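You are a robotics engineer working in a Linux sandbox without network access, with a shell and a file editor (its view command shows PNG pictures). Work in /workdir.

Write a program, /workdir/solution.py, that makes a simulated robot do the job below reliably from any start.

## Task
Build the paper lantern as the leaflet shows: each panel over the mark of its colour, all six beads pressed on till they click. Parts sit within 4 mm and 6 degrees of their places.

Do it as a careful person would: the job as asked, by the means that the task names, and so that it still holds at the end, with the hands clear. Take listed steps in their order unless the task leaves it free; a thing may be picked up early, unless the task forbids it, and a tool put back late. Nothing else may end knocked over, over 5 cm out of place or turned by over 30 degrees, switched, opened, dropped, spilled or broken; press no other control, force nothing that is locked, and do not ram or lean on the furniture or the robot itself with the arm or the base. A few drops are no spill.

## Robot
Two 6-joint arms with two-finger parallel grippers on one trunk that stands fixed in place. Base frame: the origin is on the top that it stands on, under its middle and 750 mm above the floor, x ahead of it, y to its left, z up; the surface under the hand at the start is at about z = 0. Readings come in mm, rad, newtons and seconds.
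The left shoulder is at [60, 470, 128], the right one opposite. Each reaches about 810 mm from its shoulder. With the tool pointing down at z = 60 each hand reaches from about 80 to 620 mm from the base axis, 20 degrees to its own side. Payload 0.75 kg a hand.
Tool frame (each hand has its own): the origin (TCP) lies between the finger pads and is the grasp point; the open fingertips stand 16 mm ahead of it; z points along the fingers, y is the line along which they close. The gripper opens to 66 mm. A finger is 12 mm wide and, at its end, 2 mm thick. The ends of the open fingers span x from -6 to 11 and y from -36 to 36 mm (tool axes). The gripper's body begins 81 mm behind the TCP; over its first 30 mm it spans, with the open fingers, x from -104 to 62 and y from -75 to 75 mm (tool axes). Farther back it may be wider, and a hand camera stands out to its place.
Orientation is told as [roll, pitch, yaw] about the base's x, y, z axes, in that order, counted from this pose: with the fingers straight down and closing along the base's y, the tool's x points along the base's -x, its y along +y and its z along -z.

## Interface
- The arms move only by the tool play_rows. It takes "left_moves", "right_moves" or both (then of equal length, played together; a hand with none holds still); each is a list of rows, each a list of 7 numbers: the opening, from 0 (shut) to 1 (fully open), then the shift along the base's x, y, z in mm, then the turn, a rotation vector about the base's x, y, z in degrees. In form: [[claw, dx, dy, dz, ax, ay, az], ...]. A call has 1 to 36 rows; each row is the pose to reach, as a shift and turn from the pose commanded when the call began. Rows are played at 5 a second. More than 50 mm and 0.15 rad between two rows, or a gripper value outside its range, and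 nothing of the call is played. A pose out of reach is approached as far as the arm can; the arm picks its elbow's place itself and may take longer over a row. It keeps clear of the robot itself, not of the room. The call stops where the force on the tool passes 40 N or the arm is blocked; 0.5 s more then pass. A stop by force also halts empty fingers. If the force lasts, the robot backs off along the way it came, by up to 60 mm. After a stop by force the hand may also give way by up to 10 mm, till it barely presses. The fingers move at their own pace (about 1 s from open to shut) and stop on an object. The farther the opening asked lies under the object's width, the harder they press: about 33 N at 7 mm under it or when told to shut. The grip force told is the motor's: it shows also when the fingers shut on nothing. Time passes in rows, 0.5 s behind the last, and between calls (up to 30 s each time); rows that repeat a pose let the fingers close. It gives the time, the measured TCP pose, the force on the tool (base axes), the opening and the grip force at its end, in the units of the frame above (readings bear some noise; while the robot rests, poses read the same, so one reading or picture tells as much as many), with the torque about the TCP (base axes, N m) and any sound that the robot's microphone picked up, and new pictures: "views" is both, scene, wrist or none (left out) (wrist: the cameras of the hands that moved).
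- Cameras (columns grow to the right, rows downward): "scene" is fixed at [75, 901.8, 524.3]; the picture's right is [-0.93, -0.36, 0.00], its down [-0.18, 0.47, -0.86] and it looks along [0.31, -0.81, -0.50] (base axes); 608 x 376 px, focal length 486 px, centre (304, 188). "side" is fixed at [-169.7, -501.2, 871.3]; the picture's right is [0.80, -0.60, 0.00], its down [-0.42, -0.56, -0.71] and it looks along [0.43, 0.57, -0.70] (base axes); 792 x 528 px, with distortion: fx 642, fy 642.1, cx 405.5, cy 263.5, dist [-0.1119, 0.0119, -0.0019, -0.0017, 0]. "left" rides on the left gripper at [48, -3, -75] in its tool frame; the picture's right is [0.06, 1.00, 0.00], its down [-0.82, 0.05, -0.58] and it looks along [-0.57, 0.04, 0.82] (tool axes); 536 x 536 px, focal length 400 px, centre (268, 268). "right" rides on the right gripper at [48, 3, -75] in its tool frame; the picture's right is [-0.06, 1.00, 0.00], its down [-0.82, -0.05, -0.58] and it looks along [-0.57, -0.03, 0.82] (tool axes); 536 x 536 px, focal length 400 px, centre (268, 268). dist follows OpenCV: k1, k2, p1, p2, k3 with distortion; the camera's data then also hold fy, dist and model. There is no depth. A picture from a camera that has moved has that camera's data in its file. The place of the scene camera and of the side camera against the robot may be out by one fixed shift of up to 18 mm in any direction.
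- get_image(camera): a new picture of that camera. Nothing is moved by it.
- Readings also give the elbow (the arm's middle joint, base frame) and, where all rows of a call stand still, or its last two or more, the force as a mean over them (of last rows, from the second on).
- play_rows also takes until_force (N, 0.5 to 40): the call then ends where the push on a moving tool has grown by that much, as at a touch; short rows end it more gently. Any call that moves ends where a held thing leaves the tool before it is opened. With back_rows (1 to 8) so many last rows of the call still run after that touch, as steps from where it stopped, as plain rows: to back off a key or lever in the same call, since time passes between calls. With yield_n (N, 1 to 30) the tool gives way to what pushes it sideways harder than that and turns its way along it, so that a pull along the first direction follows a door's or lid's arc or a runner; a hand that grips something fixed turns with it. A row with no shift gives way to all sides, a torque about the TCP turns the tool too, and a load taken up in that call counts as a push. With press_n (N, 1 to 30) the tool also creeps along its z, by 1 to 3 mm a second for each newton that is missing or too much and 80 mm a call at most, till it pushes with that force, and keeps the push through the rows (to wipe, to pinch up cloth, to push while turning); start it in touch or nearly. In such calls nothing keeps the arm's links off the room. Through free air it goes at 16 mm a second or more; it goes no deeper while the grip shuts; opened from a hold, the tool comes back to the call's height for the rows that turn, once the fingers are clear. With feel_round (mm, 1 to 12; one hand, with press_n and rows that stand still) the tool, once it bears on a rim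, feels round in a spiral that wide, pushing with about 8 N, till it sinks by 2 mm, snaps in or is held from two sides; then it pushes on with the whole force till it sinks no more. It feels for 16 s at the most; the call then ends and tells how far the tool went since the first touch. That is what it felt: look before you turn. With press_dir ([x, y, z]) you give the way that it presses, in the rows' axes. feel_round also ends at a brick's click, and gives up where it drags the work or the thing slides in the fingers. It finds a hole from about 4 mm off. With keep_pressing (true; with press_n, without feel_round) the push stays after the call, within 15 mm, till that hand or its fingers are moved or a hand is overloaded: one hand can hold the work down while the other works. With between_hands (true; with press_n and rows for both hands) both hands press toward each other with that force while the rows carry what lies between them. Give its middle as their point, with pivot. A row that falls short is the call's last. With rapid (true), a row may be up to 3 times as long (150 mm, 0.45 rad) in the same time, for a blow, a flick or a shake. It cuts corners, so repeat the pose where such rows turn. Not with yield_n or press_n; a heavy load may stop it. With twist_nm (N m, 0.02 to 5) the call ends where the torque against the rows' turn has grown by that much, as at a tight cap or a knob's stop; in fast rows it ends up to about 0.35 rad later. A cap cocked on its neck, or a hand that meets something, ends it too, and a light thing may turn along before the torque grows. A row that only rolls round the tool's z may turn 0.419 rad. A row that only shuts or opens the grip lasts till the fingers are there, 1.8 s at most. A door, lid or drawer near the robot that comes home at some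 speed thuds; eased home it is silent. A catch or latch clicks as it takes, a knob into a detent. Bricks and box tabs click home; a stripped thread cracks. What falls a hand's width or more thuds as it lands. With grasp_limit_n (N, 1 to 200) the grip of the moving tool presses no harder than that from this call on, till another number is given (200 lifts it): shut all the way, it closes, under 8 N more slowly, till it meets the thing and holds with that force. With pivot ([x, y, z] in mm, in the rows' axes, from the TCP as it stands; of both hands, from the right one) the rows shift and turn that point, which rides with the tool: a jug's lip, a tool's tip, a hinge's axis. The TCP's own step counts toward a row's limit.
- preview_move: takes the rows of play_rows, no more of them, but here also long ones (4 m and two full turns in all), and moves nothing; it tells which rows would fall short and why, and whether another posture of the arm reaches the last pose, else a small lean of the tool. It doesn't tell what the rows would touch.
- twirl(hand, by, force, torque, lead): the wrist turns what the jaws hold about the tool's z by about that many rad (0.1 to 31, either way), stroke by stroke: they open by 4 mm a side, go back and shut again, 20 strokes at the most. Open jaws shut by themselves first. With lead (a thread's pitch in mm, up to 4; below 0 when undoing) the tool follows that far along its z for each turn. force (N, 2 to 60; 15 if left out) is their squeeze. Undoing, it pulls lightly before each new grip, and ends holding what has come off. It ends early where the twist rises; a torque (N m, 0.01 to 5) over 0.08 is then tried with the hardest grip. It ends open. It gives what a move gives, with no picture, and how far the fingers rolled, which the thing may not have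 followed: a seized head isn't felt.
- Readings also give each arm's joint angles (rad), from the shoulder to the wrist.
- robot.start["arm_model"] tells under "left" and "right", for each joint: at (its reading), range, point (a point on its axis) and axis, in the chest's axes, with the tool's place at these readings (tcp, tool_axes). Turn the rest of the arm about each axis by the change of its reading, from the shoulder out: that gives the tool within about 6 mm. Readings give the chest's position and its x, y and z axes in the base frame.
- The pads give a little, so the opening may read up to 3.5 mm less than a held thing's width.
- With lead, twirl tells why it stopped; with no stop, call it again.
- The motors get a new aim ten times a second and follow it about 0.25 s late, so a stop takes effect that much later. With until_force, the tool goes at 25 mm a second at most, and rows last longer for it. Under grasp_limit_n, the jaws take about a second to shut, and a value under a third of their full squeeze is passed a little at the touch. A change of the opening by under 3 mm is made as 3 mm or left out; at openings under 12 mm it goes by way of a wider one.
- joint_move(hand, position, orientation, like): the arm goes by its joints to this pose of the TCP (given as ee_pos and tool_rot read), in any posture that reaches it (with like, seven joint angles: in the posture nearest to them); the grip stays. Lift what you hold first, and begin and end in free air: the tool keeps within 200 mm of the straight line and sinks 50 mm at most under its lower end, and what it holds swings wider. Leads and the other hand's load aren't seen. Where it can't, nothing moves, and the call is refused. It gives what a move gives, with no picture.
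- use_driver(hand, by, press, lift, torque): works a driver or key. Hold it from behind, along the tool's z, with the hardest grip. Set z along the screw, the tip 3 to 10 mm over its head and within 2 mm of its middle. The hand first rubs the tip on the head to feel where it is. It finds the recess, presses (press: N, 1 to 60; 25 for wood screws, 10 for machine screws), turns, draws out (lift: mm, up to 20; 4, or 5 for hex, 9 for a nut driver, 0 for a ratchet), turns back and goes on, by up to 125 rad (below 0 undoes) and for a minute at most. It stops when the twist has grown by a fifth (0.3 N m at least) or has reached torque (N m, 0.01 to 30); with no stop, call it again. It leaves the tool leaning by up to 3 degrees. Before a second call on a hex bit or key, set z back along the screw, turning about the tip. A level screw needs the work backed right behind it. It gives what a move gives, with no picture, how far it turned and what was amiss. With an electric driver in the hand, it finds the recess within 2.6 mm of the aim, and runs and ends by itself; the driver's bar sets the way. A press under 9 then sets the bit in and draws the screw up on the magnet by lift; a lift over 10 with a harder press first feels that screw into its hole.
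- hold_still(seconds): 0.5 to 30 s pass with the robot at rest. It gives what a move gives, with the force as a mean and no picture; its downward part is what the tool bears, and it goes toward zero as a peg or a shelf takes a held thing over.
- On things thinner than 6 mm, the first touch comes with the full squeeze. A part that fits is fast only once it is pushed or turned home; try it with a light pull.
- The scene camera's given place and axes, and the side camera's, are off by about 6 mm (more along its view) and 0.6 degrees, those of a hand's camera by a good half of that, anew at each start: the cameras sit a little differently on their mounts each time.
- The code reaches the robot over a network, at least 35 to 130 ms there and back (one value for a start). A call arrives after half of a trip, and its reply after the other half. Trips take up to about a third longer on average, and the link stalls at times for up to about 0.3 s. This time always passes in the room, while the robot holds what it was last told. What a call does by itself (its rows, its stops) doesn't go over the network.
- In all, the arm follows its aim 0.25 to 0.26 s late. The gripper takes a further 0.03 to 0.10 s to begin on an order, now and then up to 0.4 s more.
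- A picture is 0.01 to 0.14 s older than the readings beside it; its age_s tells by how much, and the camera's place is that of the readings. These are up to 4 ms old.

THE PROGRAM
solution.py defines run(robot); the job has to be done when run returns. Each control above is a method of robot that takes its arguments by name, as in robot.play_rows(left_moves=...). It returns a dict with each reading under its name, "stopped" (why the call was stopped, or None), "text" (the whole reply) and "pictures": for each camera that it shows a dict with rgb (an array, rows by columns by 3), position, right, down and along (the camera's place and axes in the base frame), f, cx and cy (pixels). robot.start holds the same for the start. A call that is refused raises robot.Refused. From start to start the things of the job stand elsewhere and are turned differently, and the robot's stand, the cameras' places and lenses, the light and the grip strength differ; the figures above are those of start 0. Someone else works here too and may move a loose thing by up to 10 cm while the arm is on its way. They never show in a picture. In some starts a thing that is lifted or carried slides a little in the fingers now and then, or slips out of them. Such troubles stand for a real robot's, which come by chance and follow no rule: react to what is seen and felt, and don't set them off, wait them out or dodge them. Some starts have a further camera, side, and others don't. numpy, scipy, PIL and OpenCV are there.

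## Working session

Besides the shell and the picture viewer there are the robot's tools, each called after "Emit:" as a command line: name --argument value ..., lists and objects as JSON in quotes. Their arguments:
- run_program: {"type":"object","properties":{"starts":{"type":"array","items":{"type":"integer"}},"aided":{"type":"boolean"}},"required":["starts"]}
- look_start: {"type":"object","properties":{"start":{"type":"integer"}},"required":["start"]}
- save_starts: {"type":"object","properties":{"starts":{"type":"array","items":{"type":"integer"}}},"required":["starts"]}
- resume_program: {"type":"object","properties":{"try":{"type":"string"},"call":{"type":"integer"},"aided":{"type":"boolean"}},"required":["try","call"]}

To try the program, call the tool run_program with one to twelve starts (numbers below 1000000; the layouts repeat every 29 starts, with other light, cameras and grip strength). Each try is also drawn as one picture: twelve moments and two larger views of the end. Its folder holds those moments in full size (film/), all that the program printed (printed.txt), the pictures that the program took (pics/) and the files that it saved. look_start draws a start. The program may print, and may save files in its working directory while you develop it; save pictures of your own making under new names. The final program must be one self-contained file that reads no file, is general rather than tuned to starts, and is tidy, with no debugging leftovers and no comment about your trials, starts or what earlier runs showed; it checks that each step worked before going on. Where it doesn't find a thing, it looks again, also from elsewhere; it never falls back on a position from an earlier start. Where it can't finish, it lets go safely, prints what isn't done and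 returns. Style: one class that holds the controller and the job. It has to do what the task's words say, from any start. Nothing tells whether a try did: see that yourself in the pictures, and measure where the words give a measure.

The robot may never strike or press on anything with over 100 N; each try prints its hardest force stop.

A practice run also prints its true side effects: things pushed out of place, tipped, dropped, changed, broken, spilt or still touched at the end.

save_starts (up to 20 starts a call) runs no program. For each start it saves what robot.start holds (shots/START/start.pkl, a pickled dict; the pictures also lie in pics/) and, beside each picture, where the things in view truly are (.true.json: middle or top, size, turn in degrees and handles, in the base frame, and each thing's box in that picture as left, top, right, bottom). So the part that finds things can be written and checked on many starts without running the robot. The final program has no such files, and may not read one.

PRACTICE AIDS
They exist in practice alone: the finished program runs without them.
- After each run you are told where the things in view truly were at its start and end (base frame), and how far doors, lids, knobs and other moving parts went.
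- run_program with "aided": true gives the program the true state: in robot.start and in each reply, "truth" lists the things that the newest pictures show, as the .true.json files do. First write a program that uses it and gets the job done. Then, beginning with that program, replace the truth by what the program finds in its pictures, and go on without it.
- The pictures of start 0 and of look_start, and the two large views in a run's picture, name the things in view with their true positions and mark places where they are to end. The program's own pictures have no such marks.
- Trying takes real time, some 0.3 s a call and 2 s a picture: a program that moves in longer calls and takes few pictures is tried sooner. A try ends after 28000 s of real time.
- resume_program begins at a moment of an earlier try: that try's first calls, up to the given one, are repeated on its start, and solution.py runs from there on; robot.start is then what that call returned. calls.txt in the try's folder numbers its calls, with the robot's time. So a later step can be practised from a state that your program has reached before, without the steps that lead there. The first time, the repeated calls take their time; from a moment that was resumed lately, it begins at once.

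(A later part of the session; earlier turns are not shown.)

```bash
cd /workdir; cat src/f_job.py src/z_tail.py; cat devrun.py; cat lg.sh; cat ed.py
```

```text
    # ------------------------------------------------------------ the steps

    def on_base(self, seats):
        return [self.base.frame @ seat for seat in seats]

    def vacant(self, kind, places):
        """Of these places on the base, the one without such a part that is farthest from the left shoulder."""
        taken = [part.seat[:2, 3] for part in self.seated(kind)]
        places = [place for place in places if all(np.linalg.norm(place[:2] - spot) > 25 for spot in taken)]
        return max(places, key=lambda place: np.linalg.norm(apply(self.base.frame, place) - self.shoulder(self.left)))

    def find(self, kind, survey, colour=None):
        """The loose part of a kind that is nearest to the base, or another after a failure; looks if none is known."""
        for look in (False, True):
            if look:
                survey()
            parts = [part for part in self.loose(kind) if part.colour == colour]
            if parts:
                return sorted(parts, key=lambda part: apart(part.frame, self.base.frame))[self.failures // 2 % len(parts)]
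        raise RuntimeError(f"no {kind} found")

    def set_post(self):
        arm = self.left
        hole = self.vacant("post", [POST_CIRCLE * level(k * np.pi / 3) + HOLE_FLOOR * UP for k in range(6)])
        seats = [yawed(turn, hole) for turn in ALL_ROUND]
        if not arm.held:
            post = self.find("post", self.survey_posts)
            holds = [(lean / 2, all_round(tool_pose(136 * UP, 0, np.radians(lean)))) for lean in (0, 10, 20)]
            self.take(arm, post, self.plan(arm, post, holds, self.on_base(seats))[1], 60, 45)
        self.leave(arm, self.put(arm, seats))

    def set_candle(self):
        arm = self.left
        seats = [yawed(turn, BASE_TOP * UP) for turn in np.radians(np.arange(0, 360, 5))]
        if not arm.held:
            holds = [(cost, all_round(tool_pose(46 * UP, 0, np.radians(lean))))
                     for cost, lean in ((0, 22), (1, 30), (2, -15))]
            self.take_upright(self.find("candle", self.survey_board), holds, self.on_base(seats), 60)
        self.leave(arm, self.put(arm, seats))

    def set_roof(self):
        seats = [yawed(k * np.pi / 3, (HOLE_FLOOR + POST_SHOULDER) * UP) for k in range(6)]
        if not self.left.held and not self.right.held:
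            self.park(self.left)
            self.survey_roof()
            self.survey_panels()
            holds = [(lean / 4, all_round(tool_pose(37 * UP, 0, np.radians(lean)))) for lean in range(0, 70, 10)]
            plans = [(*self.plan(arm, self.roof, holds, self.on_base(seats)), arm) for arm in self.arms]
            _, grasp, arm = max(plans, key=lambda plan: plan[0])
            self.take(arm, self.roof, grasp, 70, 40)
        arm = self.left if self.left.held else self.right
        self.leave(arm, self.put(arm, seats, (350, -20, 55), (350, 25, 55)))
        self.park(self.right)
        views = self.see(self.left, self.roof.frame[:3, 3], (230, -40, 25), (230, 40, 25))
        fit = self.fit(self.roof, views, None, (7, 4, 2), (0.05, 0.05, 0.02, 3, 3, 9))
        self.roof.seat, self.roof.frame = inverse(self.base.frame) @ fit.frame, fit.frame

    def set_bead(self):
        arm = self.left
        pin = self.vacant("bead", [apply(self.roof.seat, POST_CIRCLE * level(k * np.pi / 3) + ROOF_THICK * UP)
                                   for k in range(6)])
        seats = [yawed(turn, pin) for turn in ALL_ROUND]
        if not arm.held:
            holds = [(abs(lean) / 4, all_round(backed(tool_pose(5 * UP, 0, np.radians(lean)), 16)))
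                     for lean in (0, 10, 20, -10, -20)]
            self.take_upright(self.find("bead", self.survey_board), holds, self.on_base(seats), 45)
        self.heard = ""
        seat = self.put(arm, seats)
        bead, clicked = arm.held, self.press_home(arm, (14, 20, 26, 32))
        self.leave(arm, seat)
        for _ in range(3):
            clicked = clicked or self.thumb(arm, bead)
        if not clicked:
            self.unclicked += 1

    def press_home(self, arm, forces):
        """Presses harder and harder till a click is heard; False if none is."""
        for force in forces:
            if "snap" not in self.heard:
                self.push(arm, force)
        return "snap" in self.heard

    def thumb(self, arm, bead):
        """Presses on top of a bead with the shut fingertips; whether it has clicked."""
        fit = self.locate(bead, [self.look(arm)], (0.01, 0.01, 0.01, 4, 4, 1))
        tool = backed(pose(self.tool(arm)[:3, :3], apply(fit.frame, 19 * UP)), 16)
        self.grip(arm, 0)
        self.settle(arm, raised(tool, 6), -UP, 16 * UP)
        self.slide(arm, raised(tool, -1), step=3.0, touching=True)
        clicked = self.press_home(arm, (20, 30, 38, 46))
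        self.slide(arm, raised(tool, 40))
        self.grip(arm, KINDS["bead"].spread)
        return clicked

    def set_panel(self):
        colour = ("red", "yellow", "green")[len(self.seated("panel")) // 2]
        place = self.vacant("panel", [SLOT_APOTHEM * level(side_angle(side)) for side in range(6)
                                      if self.colours[side] == colour])
        if not self.left.held:
            self.park(self.left)
            if not self.right.held:
                self.take_panel(colour)
            self.hand_over()
        self.insert_panel(np.arctan2(place[1], place[0]))

    # ------------------------------------------------------------ panels

    @staticmethod
    def tab_grasp(offset, lean, roll):
        """A hand on a panel's tab, this far along it and leaning out over the nearer end."""
        return backed(tool_pose((0, offset, 143), -np.sign(offset) * np.pi / 2, np.radians(lean), roll), 16)

    def take_panel(self, colour):
        """Takes a panel of this colour with the right hand, by one end of its tab."""
        self.find("panel", self.survey_panels, colour)
        plans = [(*self.plan(self.right, panel, [(abs(lean - 50), [yawed(turn) @ self.tab_grasp(-21, lean, np.pi)])
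                                                 for lean in (50, 58, 44)], None), panel, turn)
                 for panel in self.loose("panel") for turn in (0, np.pi) if panel.colour == colour]
        _, grasp, panel, turn = max(plans, key=lambda plan: plan[0])
        panel.frame = panel.frame @ yawed(turn)
        self.take(self.right, panel, None if grasp is None else yawed(turn) @ grasp, 50, 40)

    def hand_over(self):
        """Passes the panel from the right hand to the left."""
        giver, taker, panel = self.right, self.left, self.right.held
        grasp, best, best_score = self.tab_grasp(12, 15, 0.0), None, -np.inf
        for x, y, z, turn, roll in itertools.product((150, 200, 250), (-110, -60, -10, 40), (290, 330),
                                                     (-0.4, -0.2, 0, 0.2, 0.4), (0, -0.3, -0.6)):
            frame = yawed(turn, (x, y, z)) @ pose(rotation((roll, 0, 0))) @ pose(None, -145 * UP)
            postures = [self.posture(giver, frame @ inverse(giver.hold), spare=2.0),
                        self.posture(taker, frame @ grasp, spare=2.0)]
            if all(q is not None for q in postures):
                room = min(self.clearances(giver, postures[0]).min(),
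                           self.room(taker, self.balls(taker, postures[1])).min(), 35)
                score = room + 10 * min(q[2] for q in postures) - 5 * sum(abs(q[3]) for q in postures)
                if score > best_score:
                    best, best_score = frame, score
        if best is None:
            raise RuntimeError("no room to pass the panel over")
        self.go(giver, best @ inverse(giver.hold))
        taker.claw = KINDS["panel"].spread / OPENING
        self.go(taker, backed(panel.frame @ grasp, 55))
        fit = self.locate(panel, [self.look(taker)], (0.04, 0.02, 0.02, 4, 4, 3))
        if fit.share < 0.3:
            raise RuntimeError("the left camera does not see the panel")
        giver.hold, panel.frame = inverse(self.tool(giver)) @ fit.frame, fit.frame
        self.close_on(taker, panel, fit.frame @ grasp)
        self.release(giver, panel, -60 * self.tool(giver)[:3, 2])

    def way_in(self, angle, flip, lean):
        """A panel's poses from over a slot to its seat: a corner first, and leaning out of its plane at first."""
        slot = (self.roof.frame @ yawed(angle - np.round(yaw_of(self.roof.seat) * 3 / np.pi) * np.pi / 3)
                @ yawed(flip, (SLOT_APOTHEM, 0, ROOF_THICK)))
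        return [slot @ pose(rotation((0, np.radians(lean) * max(1 - depth / 90, 0), 0)))
                @ pose(rotation((-np.radians(tip), 0, 0)), (0, along, -depth))
                for depth, along, tip in ((-42, -2.5, 6), (-18, -2.5, 6), (-9, -2.5, 6), (0, -2.5, 6), (0, 1.5, 6),
                                          (7, 1, 5), (16, 0, 2), (40, 0, 0), (65, 0, 0), (90, 0, 0), (120, 0, 0),
                                          (137, 0, 0))]

    def glide(self, arm, frames, step):
        """Takes what is held through these poses, in touch with things; False if it stays behind."""
        path = [arm.q]
        for frame in frames:
            more = self.line(arm, frame @ inverse(arm.hold), path[-1], step)
            if more is None:
                raise RuntimeError("out of reach")
            path += more
        return self.follow(arm, path[1:], touching=True) and arm.held.frame[2, 3] - frames[-1][2, 3] < 4.5

    def insert_panel(self, angle):
        """Slides the panel down through the roof's slot at this angle into the base's."""
        arm, panel = self.left, self.left.held
        scores = {(flip, lean): self.fitness(arm, [frame @ inverse(arm.hold) for frame in way[:1] + way[6:-1]],
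                                             panel)[0] - abs(lean) / 3
                  for flip in (0, np.pi) for lean in range(-16, 17, 4) for way in [self.way_in(angle, flip, lean)]}
        manner = max(scores, key=scores.get)
        self.go(arm, self.way_in(angle, *manner)[0] @ inverse(arm.hold))
        for _ in range(3):
            self.slide(arm, self.way_in(angle, *manner)[1] @ inverse(arm.hold))
            self.aim(arm, (300, 0, 55))
            way = self.way_in(angle, *manner)
            self.settle(arm, way[2] @ inverse(arm.hold), -way[2][:3, 2], arm.hold[:3, 3], within=0.8)
            if self.glide(arm, way[3:7], 2.5):
                break
        else:
            self.slide(arm, way[0] @ inverse(arm.hold))
            raise RuntimeError("the panel does not enter the roof")
        self.glide(arm, way[7:-1], 10.0)
        pivot = way[-1] @ pose(None, 137 * UP)
        for along, across in ((0, 0), (2, 0), (-2, 0), (0, 2.5), (0, -2.5), (4, 0), (-4, 0), (2, 2.5), (-2, -2.5)):
            swing = pivot @ pose(rotation((along / 128, -across / 128, 0))) @ inverse(pivot)
            if self.glide(arm, [swing @ way[-2], swing @ way[-1]], 5.0):
                return self.leave(arm, inverse(self.base.frame) @ way[-1])
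            self.glide(arm, [swing @ way[-2]], 5.0)
        self.glide(arm, way[-3::-1], 10.0)
        raise RuntimeError("the panel does not enter the base")

    # ------------------------------------------------------------ the job

    def missing(self):
        """The steps of the leaflet that are not done yet, in their order."""
        steps = (("post", 6, self.set_post), ("candle", 1, self.set_candle), ("roof", 1, self.set_roof),
                 ("bead", 6, self.set_bead), ("panel", 6, self.set_panel))
        return [(kind, step) for kind, count, step in steps if len(self.seated(kind)) < count]

    def recover(self, kind):
        """After a failed step: raises the hands, and doubts where the parts of that kind and the base are."""
        for arm in self.arms:
            if arm.held and arm.opening < KINDS[arm.held.kind].width - 7:
                arm.held = None
            if self.tool(arm)[2, 3] < 220:
                path = self.line(arm, raised(self.tool(arm), 60))
                if path and self.clearances(arm, path[-1])[0] > 10:
                    self.follow(arm, path)
        if not self.left.held and not self.right.held:
            self.forget([part for part in self.loose(kind) if part is not self.roof])
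        if self.calibrated and (self.doubted or self.failures == 3):
            self.find_lantern()

    def finish(self):
        """Sets down what a hand still holds, clears the hands and tells what is not done."""
        for arm in self.arms:
            try:
                if arm.held:
                    spare = self.spare_seats(arm.held, False) if self.board else []
                    self.set_down(arm, [arm.held.origin] + spare)
                self.park(arm)
            except (RuntimeError, self.robot.Refused) as trouble:
                self.report(trouble)
        undone = [f"the {kind}s" if kind in ("post", "bead", "panel") else f"the {kind}" for kind, _ in self.missing()]
        undone += [f"{self.unclicked} of the beads did not click"] * (self.unclicked > 0)
        print("Not done: " + ", ".join(undone) if undone else "The lantern is built.")

    def build(self):
        while self.missing() and self.failures < 8:
            kind, step = self.missing()[0]
            try:
                if self.failures:
                    self.recover(kind)
                if not self.calibrated:
                    self.start_up()
                    self.survey_base()
                step()
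                self.failures = 0
            except (RuntimeError, self.robot.Refused) as trouble:
                self.failures += 1
                self.report(trouble)
        self.finish()

    def report(self, trouble):
        print("Trouble:", trouble)


def run(robot):
    LanternBuilder(robot).build()
"""dev wrapper: logging + checkpoints"""
import sys, pickle, numpy as np, time, traceback, shutil
import lantern
from lantern import *
np.set_printoptions(suppress=True,linewidth=170,precision=2)
class Spy:
    def __init__(s,r): s._r=r; s.start=r.start; s.Refused=r.Refused; s.calls=0; s.truth=r.start.get('truth'); s.events=[]
    def __getattr__(s,n):
        f=getattr(s._r,n)
        def g(**k):
            s.calls+=1; o=f(**k)
            if o.get('truth'): s.truth=o['truth']
            extra=[l for l in o['text'].split('\n') if not l.startswith(('left_','right_','time','chest','taken','pictures')) and 'joints allow' not in l]
            if n!='preview_move' and (o.get('stopped') or extra): s.events.append((s.calls,o.get('stopped'),extra)); s.say('EVT',s.calls,o.get('time'),o.get('stopped'),extra)
            return o
        return g
    def say(s,*a):
        with open('dbg.txt','a') as f: print(*a,file=f)
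class Dev(LanternBuilder):
    def __init__(s,robot,state=None):
        shutil.copy('/workdir/lantern.py','lantern_used.py')
        r=Spy(robot); s.views=[]
        if state is None and robot.start['time']>0:
            import glob,os
            for f in sorted(glob.glob('/workdir/runs/*/*.pkl'),reverse=True):
                if os.path.basename(f) in('views.pkl','log.pkl') or f<'/workdir/runs/014': continue
                d=pickle.load(open(f,'rb'))['reply']
                if abs(d['time']-robot.start['time'])<1.2 and np.allclose(d['left_ee_pos'],robot.start['left_ee_pos'],atol=2.5) and np.allclose(d['right_ee_pos'],robot.start['right_ee_pos'],atol=2.5): state=f[14:]; break
            assert state,'no checkpoint'
        if state is None: super().__init__(r)
        else:
            s.__dict__.update(pickle.load(open('/workdir/runs/'+state,'rb'))); s.robot=r; r.calls=s.calls0; s.views=[]; s.read(robot.start)
            s.random=np.random.default_rng(0); s.heard=s.__dict__.get('heard',''); s.failures=s.__dict__.get('failures',0); s.unclicked=0; s.doubted=False; s.decoys=s.__dict__.get("decoys",[]); s.colours=s.colours and tuple(s.colours)
            for p in s.parts: p.shape=SHAPES[p.kind]; p.origin=getattr(p,"origin",p.frame)
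    def note(s,*a): s.robot.say(f"[{s.robot.calls} t{s.reply['time']:.0f} v{len(s.views)}]",*[np.round(x,2) if isinstance(x,(float,np.ndarray,np.floating)) else x for x in a])
    def look(s,arm):
        v=super().look(arm); w=dict(v); w['arm']=None; w['hand']=arm.name; w['soft']=None; w['free']=np.packbits(v['free']); w['truth']=s.robot.truth; w['call']=s.robot.calls; w['tool']=s.tool(arm); w['opening']=arm.opening; w['parts']=[(p.kind,p.frame) for p in s.parts]; w['held']=[(a.held.kind,s.tool(a)@a.hold) for a in s.arms if a.held]; s.views.append(w); v['n']=len(s.views)-1; return v
    quiet=False
    def fit(s,part,views,frame=None,*a,**k):
        f=super().fit(part,views,frame,*a,**k)
        if part is not None and not s.quiet:
            g=gap(part.frame,f.frame); s.note('  fit',part.kind,len(views),'share %.2f good %.0f'%(f.share,f.good),np.degrees(g[:3]).round(1),g[3:].round(1))
        return f
    def hush(s,name,*a,**k):
        q=s.quiet; s.quiet=True
        try: return getattr(LanternBuilder,name)(s,*a,**k)
        finally: s.quiet=q
    def identify(s,part,*a,**k):
        r=s.hush('identify',part,*a,**k); s.note('identify',part.kind,r,part.frame[:3,3].round(1),'tilt %.0f'%tilt_of(part.frame)); return r
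    def sight_base(s,v): r=s.hush('sight_base',v); return r or bool(s.note('NO BASE'))
    def sight_roof(s,v,*a): r=s.hush('sight_roof',v,*a); return r or bool(s.note('NO ROOF'))
    def settle(s,arm,*a,**k):
        c=s.robot.calls; m=super().settle(arm,*a,**k); s.note('  settle %.2f in %d'%(m,s.robot.calls-c)); return m
    def slide(s,arm,target,*a,**k):
        r=super().slide(arm,target,*a,**k)
        if k.get('touching'): s.note('  slide lag',(s.tool(arm)-target)[:3,3].round(1),s.reply[arm.name+'_ft_force'],'open',arm.opening)
        return r
    def glide(s,arm,tools,*a,**k):
        r=super().glide(arm,tools,*a,**k); s.note('  glide',r,(s.tool(arm)-tools[-1])[:3,3].round(1),s.reply[arm.name+'_ft_force'],'open',arm.opening); return r
    def push(s,arm,force,*a): super().push(arm,force,*a); s.note('  push',force,(inverse(s.roof.frame)@arm.held.frame)[:3,3].round(1) if arm.held else s.tool(arm)[:3,3],s.reply[arm.name+'_ft_force'],'open',arm.opening)
    def grip(s,arm,w,**k):
        r=super().grip(arm,w,**k); s.note('  grip',arm.name,w,'->',r,s.reply[arm.name+'_grasp_force']); return r
    def plan(s,arm,part,*a,**k):
        t=time.process_time(); r=super().plan(arm,part,*a,**k); s.note('plan',arm.name,part.kind,part.frame[:3,3].round(),'score %.1f'%r[0],'lean',r[1] is not None and round(180-tilt_of(r[1])),'cpu %.1f'%(time.process_time()-t)); return r
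    def report(s,trouble): s.note('TROUBLE',trouble,where(traceback.format_exc())); print('Trouble',s.robot.calls,trouble); s.mark('t%d'%s.robot.calls)
    def missing(s):
        n=sum(p.seat is not None for p in s.parts)
        if n!=s.__dict__.get('done',-1): s.done=n; s.mark('s%02d'%n); pickle.dump(s.views,open('views.pkl','wb'))
        return super().missing()
    def check_hold(s,arm,views):
        old=arm.hold; super().check_hold(arm,views); d=arm.hold@inverse(old)
        s.note('  hold',arm.held.kind,np.degrees(rotvec(d)).round(1),(apply(d,(0,0,12))-(0,0,12)).round(1),'open',arm.opening)
    def locate(s,part,views,*a,**k):
        f=s.hush('locate',part,views,*a,**k); g=gap(part.frame,f.frame)
        s.note('  locate',sys._getframe(1).f_code.co_name,part.kind,len(views),'share %.2f good %.0f'%(f.share,f.good),np.degrees(g[:3]).round(1),g[3:].round(1)); return f
    def truth(s,name): return [t for t in s.robot.truth or [] if name in t['name']]
    def mark(s,name):
        s.calls0=s.robot.calls; s.note('CHECKPOINT',name)
        pickle.dump({k:v for k,v in s.__dict__.items() if k not in('robot','views')},open(name+'.pkl','wb'))
    def dump(s):
        s.mark('end'); pickle.dump(s.views,open('views.pkl','wb'))
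def where(tb): return ' < '.join(reversed([l.split(' in ')[-1].strip()+':'+l.split('line ')[1].split(',')[0] for l in tb.split('\n') if l.startswith('  File') and 'devrun' not in l]))
def main(robot,f=lambda b:b.build(),state=None):
    b=Dev(robot,state)
    try: f(b)
    except Exception: tb=traceback.format_exc(); print(tb[-120:]); b.note(' < '.join(reversed([l.split(' in ')[-1].strip()+':'+l.split('line ')[1].split(',')[0] for l in tb.split('\n') if l.startswith('  File')])),tb.split('\n')[-2])
    finally: b.dump()
#!/bin/bash
# lg.sh RUN FROM TO [exclude-regex]
awk -v a=$2 -v b=$3 '{n=$1; if(n=="EVT") n=$2; gsub(/\[/,"",n); if(n+0>=a && n+0<=b) print}' /workdir/runs/$1/dbg.txt | grep -v "${4:-CHECKPOINT}" | sed 's/ t[0-9]* v/ v/; s/  */ /g' | cut -c1-${W:-125}
def sub(f,a,b,n=1):
    f='/workdir/'+f; s=open(f).read(); assert s.count(a)>=1,(f,a); open(f,'w').write(s.replace(a,b) if n==0 else s.replace(a,b,n))
def between(f,a,z,b):
    """replace from a up to (not including) z"""
    f='/workdir/'+f; s=open(f).read(); i=s.index(a); j=s.index(z,i+1); open(f,'w').write(s[:i]+b+s[j:])
A,B,C,D,E,F='src/a_head.py','src/b_vision.py','src/c_control.py','src/d_find.py','src/e_hand.py','src/f_job.py'
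```

```bash
cd /workdir; cp -r src src_v4; cat wrapper.py; W=150 ./lg.sh 042_start139 560 720 | head -120
```

```text
import sys; sys.path.insert(0,'/workdir')
from devrun import *
def run(robot): main(robot)
[560 v109] push 20 [-49.3 72. 9.7] [1.7, -1.2, -1.5] open 16.2
[562 v109] push 26 [-49.6 73. 9.8] [0.9, 0.8, -0.1] open 16.2
EVT 563 731.0 None ['heard: snap']
[564 v109] push 32 [-49. 74.7 6.9] [1.9, -0.6, -2.0] open 15.5
[566 v109] grip left 24 -> 23.5 0.0
[567 v109] push 12 [198.31 291.94 177.87] [-0.1, -1.1, -2.5] open 23.7
[568 v109] grip left 30 -> 29.5 0.0
[569 v110] fit bead 1 share 0.45 good 28 [0. 0.1 0. ] [-1.8 -0.3 0.1]
[571 v111] fit bead 1 share 0.45 good 25 [ 0.1 0.1 -0. ] [-1.9 -0.6 0.1]
[571 v111] fit bead 1 share 0.06 good 3 [-0.4 0.1 -0.1] [-2.2 0.6 15.4]
[573 v112] locate verify bead 1 share 0.52 good 31 [-0. 0.1 -0. ] [-2. -0.4 0.1]
[575 v112] grip left 66.0 -> 65.7 0.0
[575 v112] plan right panel [ 439. -108. 6.] score 4.9 lean 50 cpu 0.0
[575 v112] plan right panel [ 439. -108. 6.] score -inf lean False cpu 0.0
[575 v112] plan right panel [477. -15. 6.] score -4.1 lean 50 cpu 0.0
[575 v112] plan right panel [477. -15. 6.] score -inf lean False cpu 0.0
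[577 v113] locate take panel 1 share 0.57 good 53 [-0.1 0.5 0.1] [-0.9 0.6 -0.1]
[578 v113] settle 0.75 in 1
[579 v113] slide lag [-1. -1.1 -2.2] [-3.0, -2.0, 1.0] open 26.0
[580 v113] grip right 0 -> 10.9 32.7
[584 v114] locate hand_over panel 1 share 0.48 good 48 [ 1.5 -0.3 -0.1] [0. 3. 0.2]
[587 v114] settle 0.74 in 3
[588 v114] slide lag [-0.6 -0.7 0.3] [1.4, 0.4, 3.7] open 25.6
[589 v114] grip left 0 -> 10.8 33.6
[590 v114] grip right 26.0 -> 25.8 0.1
[596 v116] fit roof 1 share 0.52 good 78 [-0. 0. 0.1] [-1.2 -1. 0.2]
[596 v116] fit roof 1 share 0.57 good 116 [-0. -0. 0.3] [ 0.4 1.1 -0.1]
[596 v116] locate check_hold panel 2 share 0.48 good 110 [-0.7 0.3 -0.8] [-0.2 -2.2 0.3]
[596 v116] hold panel [ 0.5 -0.8 0.7] [-1.1 0.2 0.2] open 10.8
[598 v116] settle 0.36 in 2
[599 v116] glide True [ 2.8 21.8 155.2] [-3.1, 3.2, -4.0] open 10.8
[600 v116] glide True [ -0.9 18.4 156. ] [0.8, -0.8, 1.9] open 10.8
[601 v116] glide True [ -0.2 18.2 157.3] [0.8, -0.5, 2.4] open 10.8
[602 v116] grip left 26.0 -> 25.8 0.0
[604 v117] locate verify panel 1 share 0.64 good 48 [-0.2 0.5 0.4] [-0.9 0.5 -0.4]
[606 v117] grip left 66.0 -> 65.8 0.1
[606 v117] plan right panel [477. -15. 6.] score -3.6 lean 50 cpu 0.0
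[606 v117] plan right panel [477. -15. 6.] score -inf lean False cpu 0.0
[608 v118] locate take panel 1 share 0.52 good 41 [0.2 0.3 0.4] [-0.2 0.8 0. ]
[612 v118] settle 0.65 in 4
[613 v118] slide lag [-0.2 0.3 1. ] [-6.5, -4.8, -1.5] open 25.8
[614 v118] grip right 0 -> 10.8 32.5
[618 v119] locate hand_over panel 1 share 0.50 good 49 [0.5 0.2 0.2] [-1. 4.9 2. ]
[619 v119] settle 0.64 in 1
[620 v119] slide lag [0.4 0.6 0.1] [0.8, -0.7, 1.9] open 25.8
[621 v119] grip left 0 -> 10.8 33.2
[622 v119] grip right 26.0 -> 25.8 0.0
[628 v121] fit roof 1 share 0.68 good 99 [0. 0. 0.1] [ 0.7 0.9 -0.1]
[628 v121] fit roof 1 share 0.62 good 109 [-0. -0. 0.2] [ 0.6 1. -0.3]
[628 v121] locate check_hold panel 2 share 0.55 good 86 [ 0.8 0.3 -0.4] [-1.1 -0.7 -1.4]
[628 v121] hold panel [0.5 0.7 0.3] [-3.2 -0.4 1.9] open 10.8
[631 v121] settle 0.91 in 3
[632 v121] glide False [ 3.3 27.4 164.2] [-3.6, 9.7, 11.7] open 11.5
[636 v123] fit roof 1 share 0.07 good 9 [ 0. -0. -0.] [-0.3 0.9 -0.1]
[636 v123] TROUBLE the lantern is not where it was register:1414 < aim:1425 < insert_panel:1752 < set_panel:1676 < build:1815
[638 v124] NO ROOF
[640 v125] NO ROOF
[642 v126] NO ROOF
[644 v126] grip right 66.0 -> 65.8 0.0
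[649 v128] fit roof 1 share 0.07 good 12 [0. 0. 0.] [-1.5 0.1 -0. ]
[649 v128] TROUBLE the lantern is not where it was register:1414 < aim:1425 < insert_panel:1752 < set_panel:1676 < build:1815
[657 v131] fit roof 1 share 0.68 good 103 [ 0. -0. -0.3] [-0.4 -0.8 0.1]
[657 v131] fit roof 1 share 0.56 good 136 [-0. 0. 0.1] [ 0.1 0.1 -0.4]
[657 v131] locate check_hold panel 2 share 0.29 good 55 [-2.2 0.9 0.1] [-1.7 -8.7 6.8]
[657 v131] hold panel [ 0.9 -2.1 -0.4] [-5.9 0. -3.9] open 10.8
[659 v131] settle 0.55 in 2
EVT 660 917.7 None ['heard: pop']
[660 v131] glide False [ 1.6 32.4 168.5] [-2.9, 10.8, 21.1] open 10.9
EVT 661 918.9 None ['heard: snap']
[664 v133] fit roof 1 share 0.69 good 113 [ 0. 0. -0.3] [ 0.4 0.1 -0.3]
[664 v133] fit roof 1 share 0.52 good 122 [-0. 0. 0.2] [ 0.4 0.3 -0.2]
[664 v133] locate check_hold panel 2 share 0.36 good 62 [-1.9 -0.5 0. ] [ 1.8 -1.9 3.1]
[664 v133] hold panel [-0.5 -2. 0.1] [ 1.4 0.3 -2.8] open 10.8
[666 v133] settle 0.49 in 2
EVT 667 927.6 None ['heard: pop']
[667 v133] glide False [ 2. 31.5 166.6] [-2.6, 11.8, 20.3] open 10.8
[671 v135] fit roof 1 share 0.70 good 117 [ 0. -0. 0.1] [0.5 0. 0.4]
[671 v135] fit roof 1 share 0.52 good 121 [-0. -0. 0.2] [-0.1 -0. -0.4]
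[671 v135] locate check_hold panel 2 share 0.29 good 51 [-1.4 -0.4 -0.1] [ 1.6 -5.6 2.1]
[671 v135] hold panel [-0.3 -1.5 0.3] [-3.5 0.2 -0.2] open 10.8
[672 v135] settle 0.21 in 1
[673 v135] glide False [ 1.3 36.1 163.7] [-1.0, 10.9, 20.3] open 10.9
[674 v135] TROUBLE the panel does not enter the roof insert_panel:1759 < set_panel:1676 < build:1815
[682 v138] fit roof 1 share 0.67 good 120 [ 0. -0. -0.1] [-0.7 -0.9 0. ]
[682 v138] fit roof 1 share 0.52 good 127 [-0. -0. 0.2] [ 0. 0.1 -0.3]
[682 v138] locate check_hold panel 2 share 0.22 good 47 [-2. 0.5 0.4] [-0.6 -5.5 1.7]
[682 v138] hold panel [ 0.5 -2. -0.5] [-1.4 -0.3 -0.3] open 10.8
[684 v138] settle 0.85 in 2
[685 v138] glide False [ 2.3 36.3 161.6] [-1.6, 10.7, 15.6] open 10.9
[689 v140] fit roof 1 share 0.66 good 123 [ 0. -0. -0.1] [-0. 0.2 -0. ]
[689 v140] fit roof 1 share 0.50 good 118 [-0. -0. 0.2] [ 0.1 0.1 -0.3]
[689 v140] locate check_hold panel 2 share 0.27 good 51 [-1.3 0.1 0. ] [ 0.1 -5.7 1.3]
[689 v140] hold panel [ 0.1 -1.3 -0. ] [-3.5 -0.1 0.1] open 10.8
[690 v140] settle 0.80 in 1
[691 v140] glide False [ 1.8 39.2 158.6] [-2.3, 10.9, 14.6] open 10.9
[695 v142] fit roof 1 share 0.69 good 134 [0. 0. 0.2] [-0.1 -1. 0. ]
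[695 v142] fit roof 1 share 0.50 good 119 [-0. 0. 0.3] [-0. 0.3 -0.4]
[695 v142] locate check_hold panel 2 share 0.27 good 52 [-1.5 -0.3 0.7] [ 1.7 -2.3 2.3]
[695 v142] hold panel [-0.4 -1.6 -0.6] [ 0.1 -0.1 -1.4] open 10.8
[698 v142] settle 0.32 in 3
[699 v142] glide True [ 2.5 35.4 150.3] [-1.7, 6.8, 5.9] open 10.8
[700 v142] glide True [ 0.3 31. 147.5] [0.5, 0.1, 3.9] open 10.8
[701 v142] glide False [ 2. 27.5 158. ] [-0.4, 0.7, 24.0] open 10.8
[702 v142] glide True [ -1.6 31.4 145.6] [-1.1, 3.2, -2.6] open 10.8
[703 v142] glide False [ 2. 24.7 158. ] [-0.2, -0.2, 23.7] open 10.8
[704 v142] glide True [ -0.6 29. 147.4] [-1.6, 4.0, -2.3] open 10.8
[705 v142] glide False [ 0.9 28.7 158. ] [-0.4, 0.3, 25.2] open 10.8
[706 v142] glide True [ -1.4 34.3 144.6] [-0.1, 2.2, -2.8] open 10.8
[707 v142] glide False [ -1.1 27.6 158.3] [0.0, 0.1, 23.9] open 10.8
[708 v142] glide True [ -4.4 32.1 145.5] [-0.8, 2.5, -2.4] open 10.8
[709 v142] glide False [ 3.5 26.5 157.6] [0.1, 1.1, 24.8] open 10.8
[710 v142] glide True [ 2. 30.9 146.1] [-0.8, 4.5, -2.2] open 10.8
[711 v142] glide False [ 1.8 22.4 158.1] [0.2, -1.2, 23.1] open 10.8
[712 v142] glide True [ -0.7 27. 147.2] [-0.5, 3.2, -4.0] open 10.8
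[713 v142] glide False [ 1.6 30.8 157.5] [-0.4, 0.9, 23.9] open 10.8
[714 v142] glide True [ -1. 36.3 144.5] [-0.6, 2.9, -2.8] open 10.8
[715 v142] glide False [ -0.7 25. 158. ] [-0.3, -0.7, 23.0] open 10.8
[716 v142] glide True [ -5. 29.4 145.8] [-1.0, 2.4, -3.1] open 10.8
[717 v142] glide False [ 3.8 27.9 157.6] [1.1, -0.3, 24.4] open 10.8
[718 v142] glide True [ 2.4 33. 145.9] [-0.4, 2.6, -2.1] open 10.8
```

```bash
cd /workdir; cat dev.py; cat t25.py; cat fake.py; cat t8.py; nproc; free -g
```

```text
import cv2, numpy as np, pickle
from scipy.spatial.transform import Rotation as Rot
R0=np.diag([-1.,1,-1])
def RR(rpy): return Rot.from_euler('xyz',rpy).as_matrix()@R0
def load(run): return pickle.load(open(f'/workdir/runs/{run}/log.pkl','rb'))
def shots(L):
    out=[]; last=None
    for n,h,o in L:
        if n in('move','start'): last=o
        else: out.append((n,h,o['pictures'][h],last))
    return out
def sheet(ims,name,cols=3,scale=1):
    ims=[cv2.cvtColor(np.ascontiguousarray(i),cv2.COLOR_RGB2BGR) for i in ims]
    H=max(i.shape[0] for i in ims); W=max(i.shape[1] for i in ims)
    ims=[cv2.copyMakeBorder(i,0,H-i.shape[0],0,W-i.shape[1],0) for i in ims]
    while len(ims)%cols: ims.append(np.zeros_like(ims[0]))
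    im=np.vstack([np.hstack(ims[i:i+cols]) for i in range(0,len(ims),cols)])
    if scale!=1: im=cv2.resize(im,None,fx=scale,fy=scale,interpolation=cv2.INTER_AREA if scale<1 else cv2.INTER_CUBIC)
    cv2.imwrite(f'/workdir/v/{name}.png',im)
import sys; sys.path.insert(0,'/workdir')
np.set_printoptions(suppress=True,linewidth=170,precision=2)
def views(run):
    V=pickle.load(open(f'/workdir/runs/{run}/views.pkl','rb'))
    if V and V[0]['soft'] is None:
        import glob
        P=sorted((f for f in glob.glob(f'/workdir/runs/{run}/pics/*.png') if '/000_' not in f),key=lambda f:int(f.split('/')[-1].split('_')[0]))
        return [View(v,file=f) for v,f in zip(V,P)]
    for v in V: v['rgb']=v['soft']; v['soft']=v['soft'].astype('f4')
    return V
def View(v,file): v['file']=file; return v
def pic(v):
    if v['soft'] is None:
        v['rgb']=cv2.imread(v['file'])[...,::-1].copy(); v['soft']=cv2.GaussianBlur(v['rgb'].astype('f4'),(0,0),.7); v['free']=np.unpackbits(v['free'])[:536*536].reshape(536,536)
    return v
def state(run,name='end'):
    import lantern
    b=object.__new__(lantern.LanternBuilder); b.__dict__.update(pickle.load(open(f'/workdir/runs/{run}/{name}.pkl','rb'))); b.note=lambda *a:print(*a); return b
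def draw(v,P,k=1,col=(0,255,255),im=None):
    import lantern
    if im is None: im=cv2.resize(v['rgb'],None,fx=k,fy=k,interpolation=cv2.INTER_CUBIC)
    for u in lantern.project(v,np.asarray(P)[:,:3]):
        if np.abs(u).max()<2000: cv2.circle(im,tuple(((u+.5)*k-.5).round().astype(int).tolist()),1 if k>1 else 0,col,-1)
    return im
def rectify(v,origin,ex,ey,xr,yr,k=8,grid=5):
    import lantern
    xs=np.arange(xr[0],xr[1],1/k); ys=np.arange(yr[1],yr[0],-1/k)
    P=np.array(origin)+xs[None,:,None]*np.array(ex)+ys[:,None,None]*np.array(ey)
    u=lantern.project(v,P).astype('f4'); im=cv2.remap(v['rgb'],u[...,0],u[...,1],cv2.INTER_CUBIC)
    if grid:
        for x in range(int(np.ceil(xr[0]/grid))*grid,int(xr[1]),grid):
            for y in range(int(np.ceil(yr[0]/grid))*grid,int(yr[1]),grid):
                cv2.circle(im,(int((x-xr[0])*k),int((yr[1]-y)*k)),1 if (x%(2*grid) or y%(2*grid)) else 2,(0,0,255),-1)
        for y in range(int(np.ceil(yr[0]/grid/2))*grid*2,int(yr[1]),grid*2): cv2.putText(im,str(y),(0,int((yr[1]-y)*k)),0,.4,(0,255,255))
        for x in range(int(np.ceil(xr[0]/grid/2))*grid*2,int(xr[1]),grid*2): cv2.putText(im,str(x),(int((x-xr[0])*k),10),0,.4,(0,255,255))
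    return im
def tri(*obs):
    import lantern
    rs=[(v['cam'][:3,3],lantern.sight(v,u)) for v,u in obs]
    return np.linalg.solve(sum(np.eye(3)-np.outer(r,r) for p,r in rs),sum((np.eye(3)-np.outer(r,r))@p for p,r in rs))
def at_view(run,v,b=None):
    """builder with the parts as they were at that view"""
    import lantern
    b=b or state(run); b.parts=[b.new_part(k,F) for k,F in v['parts']]; b.base=[p for p in b.parts if p.kind=='base'][0]
    for p in b.parts:
        if p.kind=='roof': b.roof=p
        if p.kind not in('base','foot','pole') and np.linalg.norm(p.frame[:2,3]-b.base.frame[:2,3])<90 and not any(np.allclose(F,p.frame,atol=2) for k,F in v['held']): p.seat=lantern.inverse(b.base.frame)@p.frame
        if p.kind=='panel':
            c=lantern.apply(p.frame,76*lantern.UP); T=[t for t in v['truth'] or [] if 'panel' in t['name']]
            p.colour=min(T,key=lambda t:np.linalg.norm(c-t['centre']))['name'].split()[0] if T else 'red'
    return b
from dev import *
from lantern import *
run=sys.argv[1]; V=views(run); ims=[]
for i in map(int,sys.argv[2:]):
    v=pic(V[i]); im=v['rgb'].copy()
    for k,F in v['held']:
        if k in SHAPES: im=draw(v,placed(outline(SHAPES[k],apply(inverse(F),v['cam'][:3,3]),4),F),im=im)
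    cv2.putText(im,f"{i} c{v['call']} {v['hand']}",(5,20),0,.7,(255,255,0),2); ims.append(im)
    T=[t for t in v['truth'] or [] if t['name'] in('lantern base','lantern roof')]
    print(i,[(t['centre'],t['yaw'],t.get('tilt')) for t in T])
sheet(ims,'a',3,.8)
"""kinematic dry run: perfect arm, no pictures (fits return the belief)"""
from dev import *
from lantern import *
import time, traceback
class Fake(LanternBuilder):
    t=0; heard='snap'
    def note(s,*a): print('  ',*a)
    def send(s,arm,cmds,**k):
        s.t+=len(cmds)+3; arm.command=cmds[-1]; arm.q=cmds[-1]-arm.sag-arm.lead; arm.opening=max(arm.claw*66,s.width(arm))
        if arm.held: arm.held.frame=s.tool(arm)@arm.hold
        return True
    def width(s,arm):
        if arm.claw>0: return 0
        tip=apply(s.tool(arm),(0,0,10)); p=min([p for p in s.parts if p.kind in KINDS],key=lambda p:distance(p.shape,p.frame,tip[None])[0]); return KINDS[p.kind].width-1.5
    def settle(s,arm,target,*a,**k):
        q=s.posture(arm,target,arm.q,spare=0.)
        if q is None: raise RuntimeError('settle out of reach')
        arm.lead=np.zeros(6); s.send(arm,[q+arm.sag]*20); return 0
    def look(s,arm): return {'cam':s.camera(arm),'arm':arm,'q':arm.q,'f':400}
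    def fit(s,part,views,frame=None,*a,**k): return Record(frame=part.frame if frame is None else frame,share=.8,good=200,looked=200)
    def push(s,*a): s.heard='snap'
    def let_bead_go(s,arm): pass
    def is_shown(s,*a): return True
    def allowed(s,arm,path,op,m=3):
        S=s.shoulder(arm)
        for q in path:
            T=s.tool(arm,q); B=apply(T,[(x,y,z) for x,y,z in [(a*39,b*75,-62) for a in(-1,1) for b in (-1,0,1)]+[(0,b*(op/2+25),14) for b in (-1,0,1)]]); r=np.hypot(*(B[:,:2]-S[:2]).T)
            if (r[B[:,2]<100]<100).any(): return False
        return True
    def identify(s,part):
        n=len(s.see(s.left,apply(part.frame,9*UP),(150,0,12),(150,-60,42),(150,60,42)))
        if n<3: print('only',n,'views')
        return True
    def report(s,t): print('TROUBLE',t,' < '.join(reversed([l.split(' in ')[-1].strip() for l in traceback.format_exc().split('\n') if l.startswith('  File')])))
    def sight_base(s,v): return True
    def take(s,arm,p,g,*a):
        if g is None:
            c=apply(p.frame,9*UP); print('no grasp',p.kind,c.round(),'r',round(np.hypot(c[0]-60,c[1]-470)),p.frame[:3,2].round(2),sorted((round(distance(q.shape,q.frame,c[None])[0]),q.kind) for q in s.parts if q is not p)[:4])
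        super().take(arm,p,g,*a)
    def rearrange(s,p): t=tilt_of(p.frame); c=time.process_time(); super().rearrange(p); print('rearranged',p.kind,round(t),'->',round(tilt_of(p.frame)),'cpu %.0f'%(time.process_time()-c))
def fake(run,name='end'):
    b=state(run,name); b.__class__=Fake; del b.note
    for p in b.parts: p.shape=SHAPES[p.kind]
    b.random=np.random.default_rng(0); b.colours=tuple(b.colours)
    return b
def _go(s,arm,target):
    try: LanternBuilder.go(s,arm,target)
    except RuntimeError:
        q=s.posture(arm,target); print('GO FAIL',arm.name,s.tool(arm)[:3,3],target[:3,3],s.clearances(arm,arm.q),q is not None and s.clearances(arm,q),arm.q,q); raise
Fake.go=_go
"""whole-job dry run on a true layout"""
from fake import *
import json,glob
def things(n):
    T={}
    for f in glob.glob(f'/workdir/shots/{n}/pics/*.true.json'):
        for t in json.load(open(f))['things']: T[t['name'],tuple(t['centre'])]=t
    return list(T.values())
class Dry(Fake):
    def T(s,name): return [t for t in s.things if name in t['name']]
    def fr(s,t,h,extra=0):
        F=yawed(np.radians(t['yaw']+extra))@pose(rotation((0,np.radians(t.get('tilt',0)),0))); return shifted(F,np.array(t['centre'])-h*F[:3,2])
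    def sight_base(s,v):
        if not s.base: s.base=s.add_part('base',s.fr(s.T('base')[0],20)); s.colours=('red','yellow','green')*2
        return True
    def sight_roof(s,v,m):
        s.roof=s.roof or s.add_part('roof',s.fr(s.T('roof')[0],22)); return True
    def survey_posts(s):
        for t in s.T('post'): s.add_part('post',s.fr(t,82)); s.add_part('cup',s.fr(t,82))
        s.floors['left']=85.
    def survey_board(s):
        assert not s.board,'second survey'
        c=np.mean([t['centre'] for t in s.T('post')],0); s.board=s.add_part('board',pose(None,(c[0]-100,c[1],0))); s.floors['left']=30.
        s.add_part('candle',s.fr(s.T('candle')[0],34))
        for t in s.T('bead'): s.add_part('bead',s.fr(t,9.5))
        if BEADS: s.forget(s.loose('bead')[1:])
        r=np.random.default_rng(s.n)
        while len(s.loose('bead'))<6:
            p=np.array([r.uniform(190,400),c[1]+r.uniform(-100,100),8]); tilt=r.choice([0,0,0,86,125,154])
            if min(distance(q.shape,q.frame,p[None]+9*UP)[0] for q in s.parts if q is not s.board)>16: s.add_part('bead',s.fr(dict(yaw=r.uniform(0,360),tilt=tilt,centre=p+9.5*UP),9.5))
    def survey_panels(s):
        if not s.loose('panel'):
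            for t in s.T('panel'): t['tilt']=0; F=s.fr(t,76,90); s.add_part('panel',F,t['name'].split()[0]); s.add_part('rack',F)
        s.floors['right']=60.
    def start_up(s):
        for a,l in zip(s.arms,LENS): a.lens=l
        super().start_up()
BEADS=0
LENS=[a.lens for a in state('025_start0').arms]
if __name__=="__main__":
  pass
for n in map(int,sys.argv[1:]) if __name__=="__main__" else []:
    st=pickle.load(open(f'/workdir/shots/{n}/start.pkl','rb')); b=Dry(Record(start=st,Refused=KeyboardInterrupt)); b.things=things(n); b.n=n
    c=time.process_time(); print('== layout',n,len(b.T('post')),len(b.T('panel')))
    try: b.build()
    except Exception: print(traceback.format_exc()[-600:])
    print('rows/5',b.t//5,'cpu %.0f'%(time.process_time()-c),flush=True)
2
               total        used        free      shared  buff/cache   available
Mem:               3           0           3           0           0           3
Swap:              0           0           0
```

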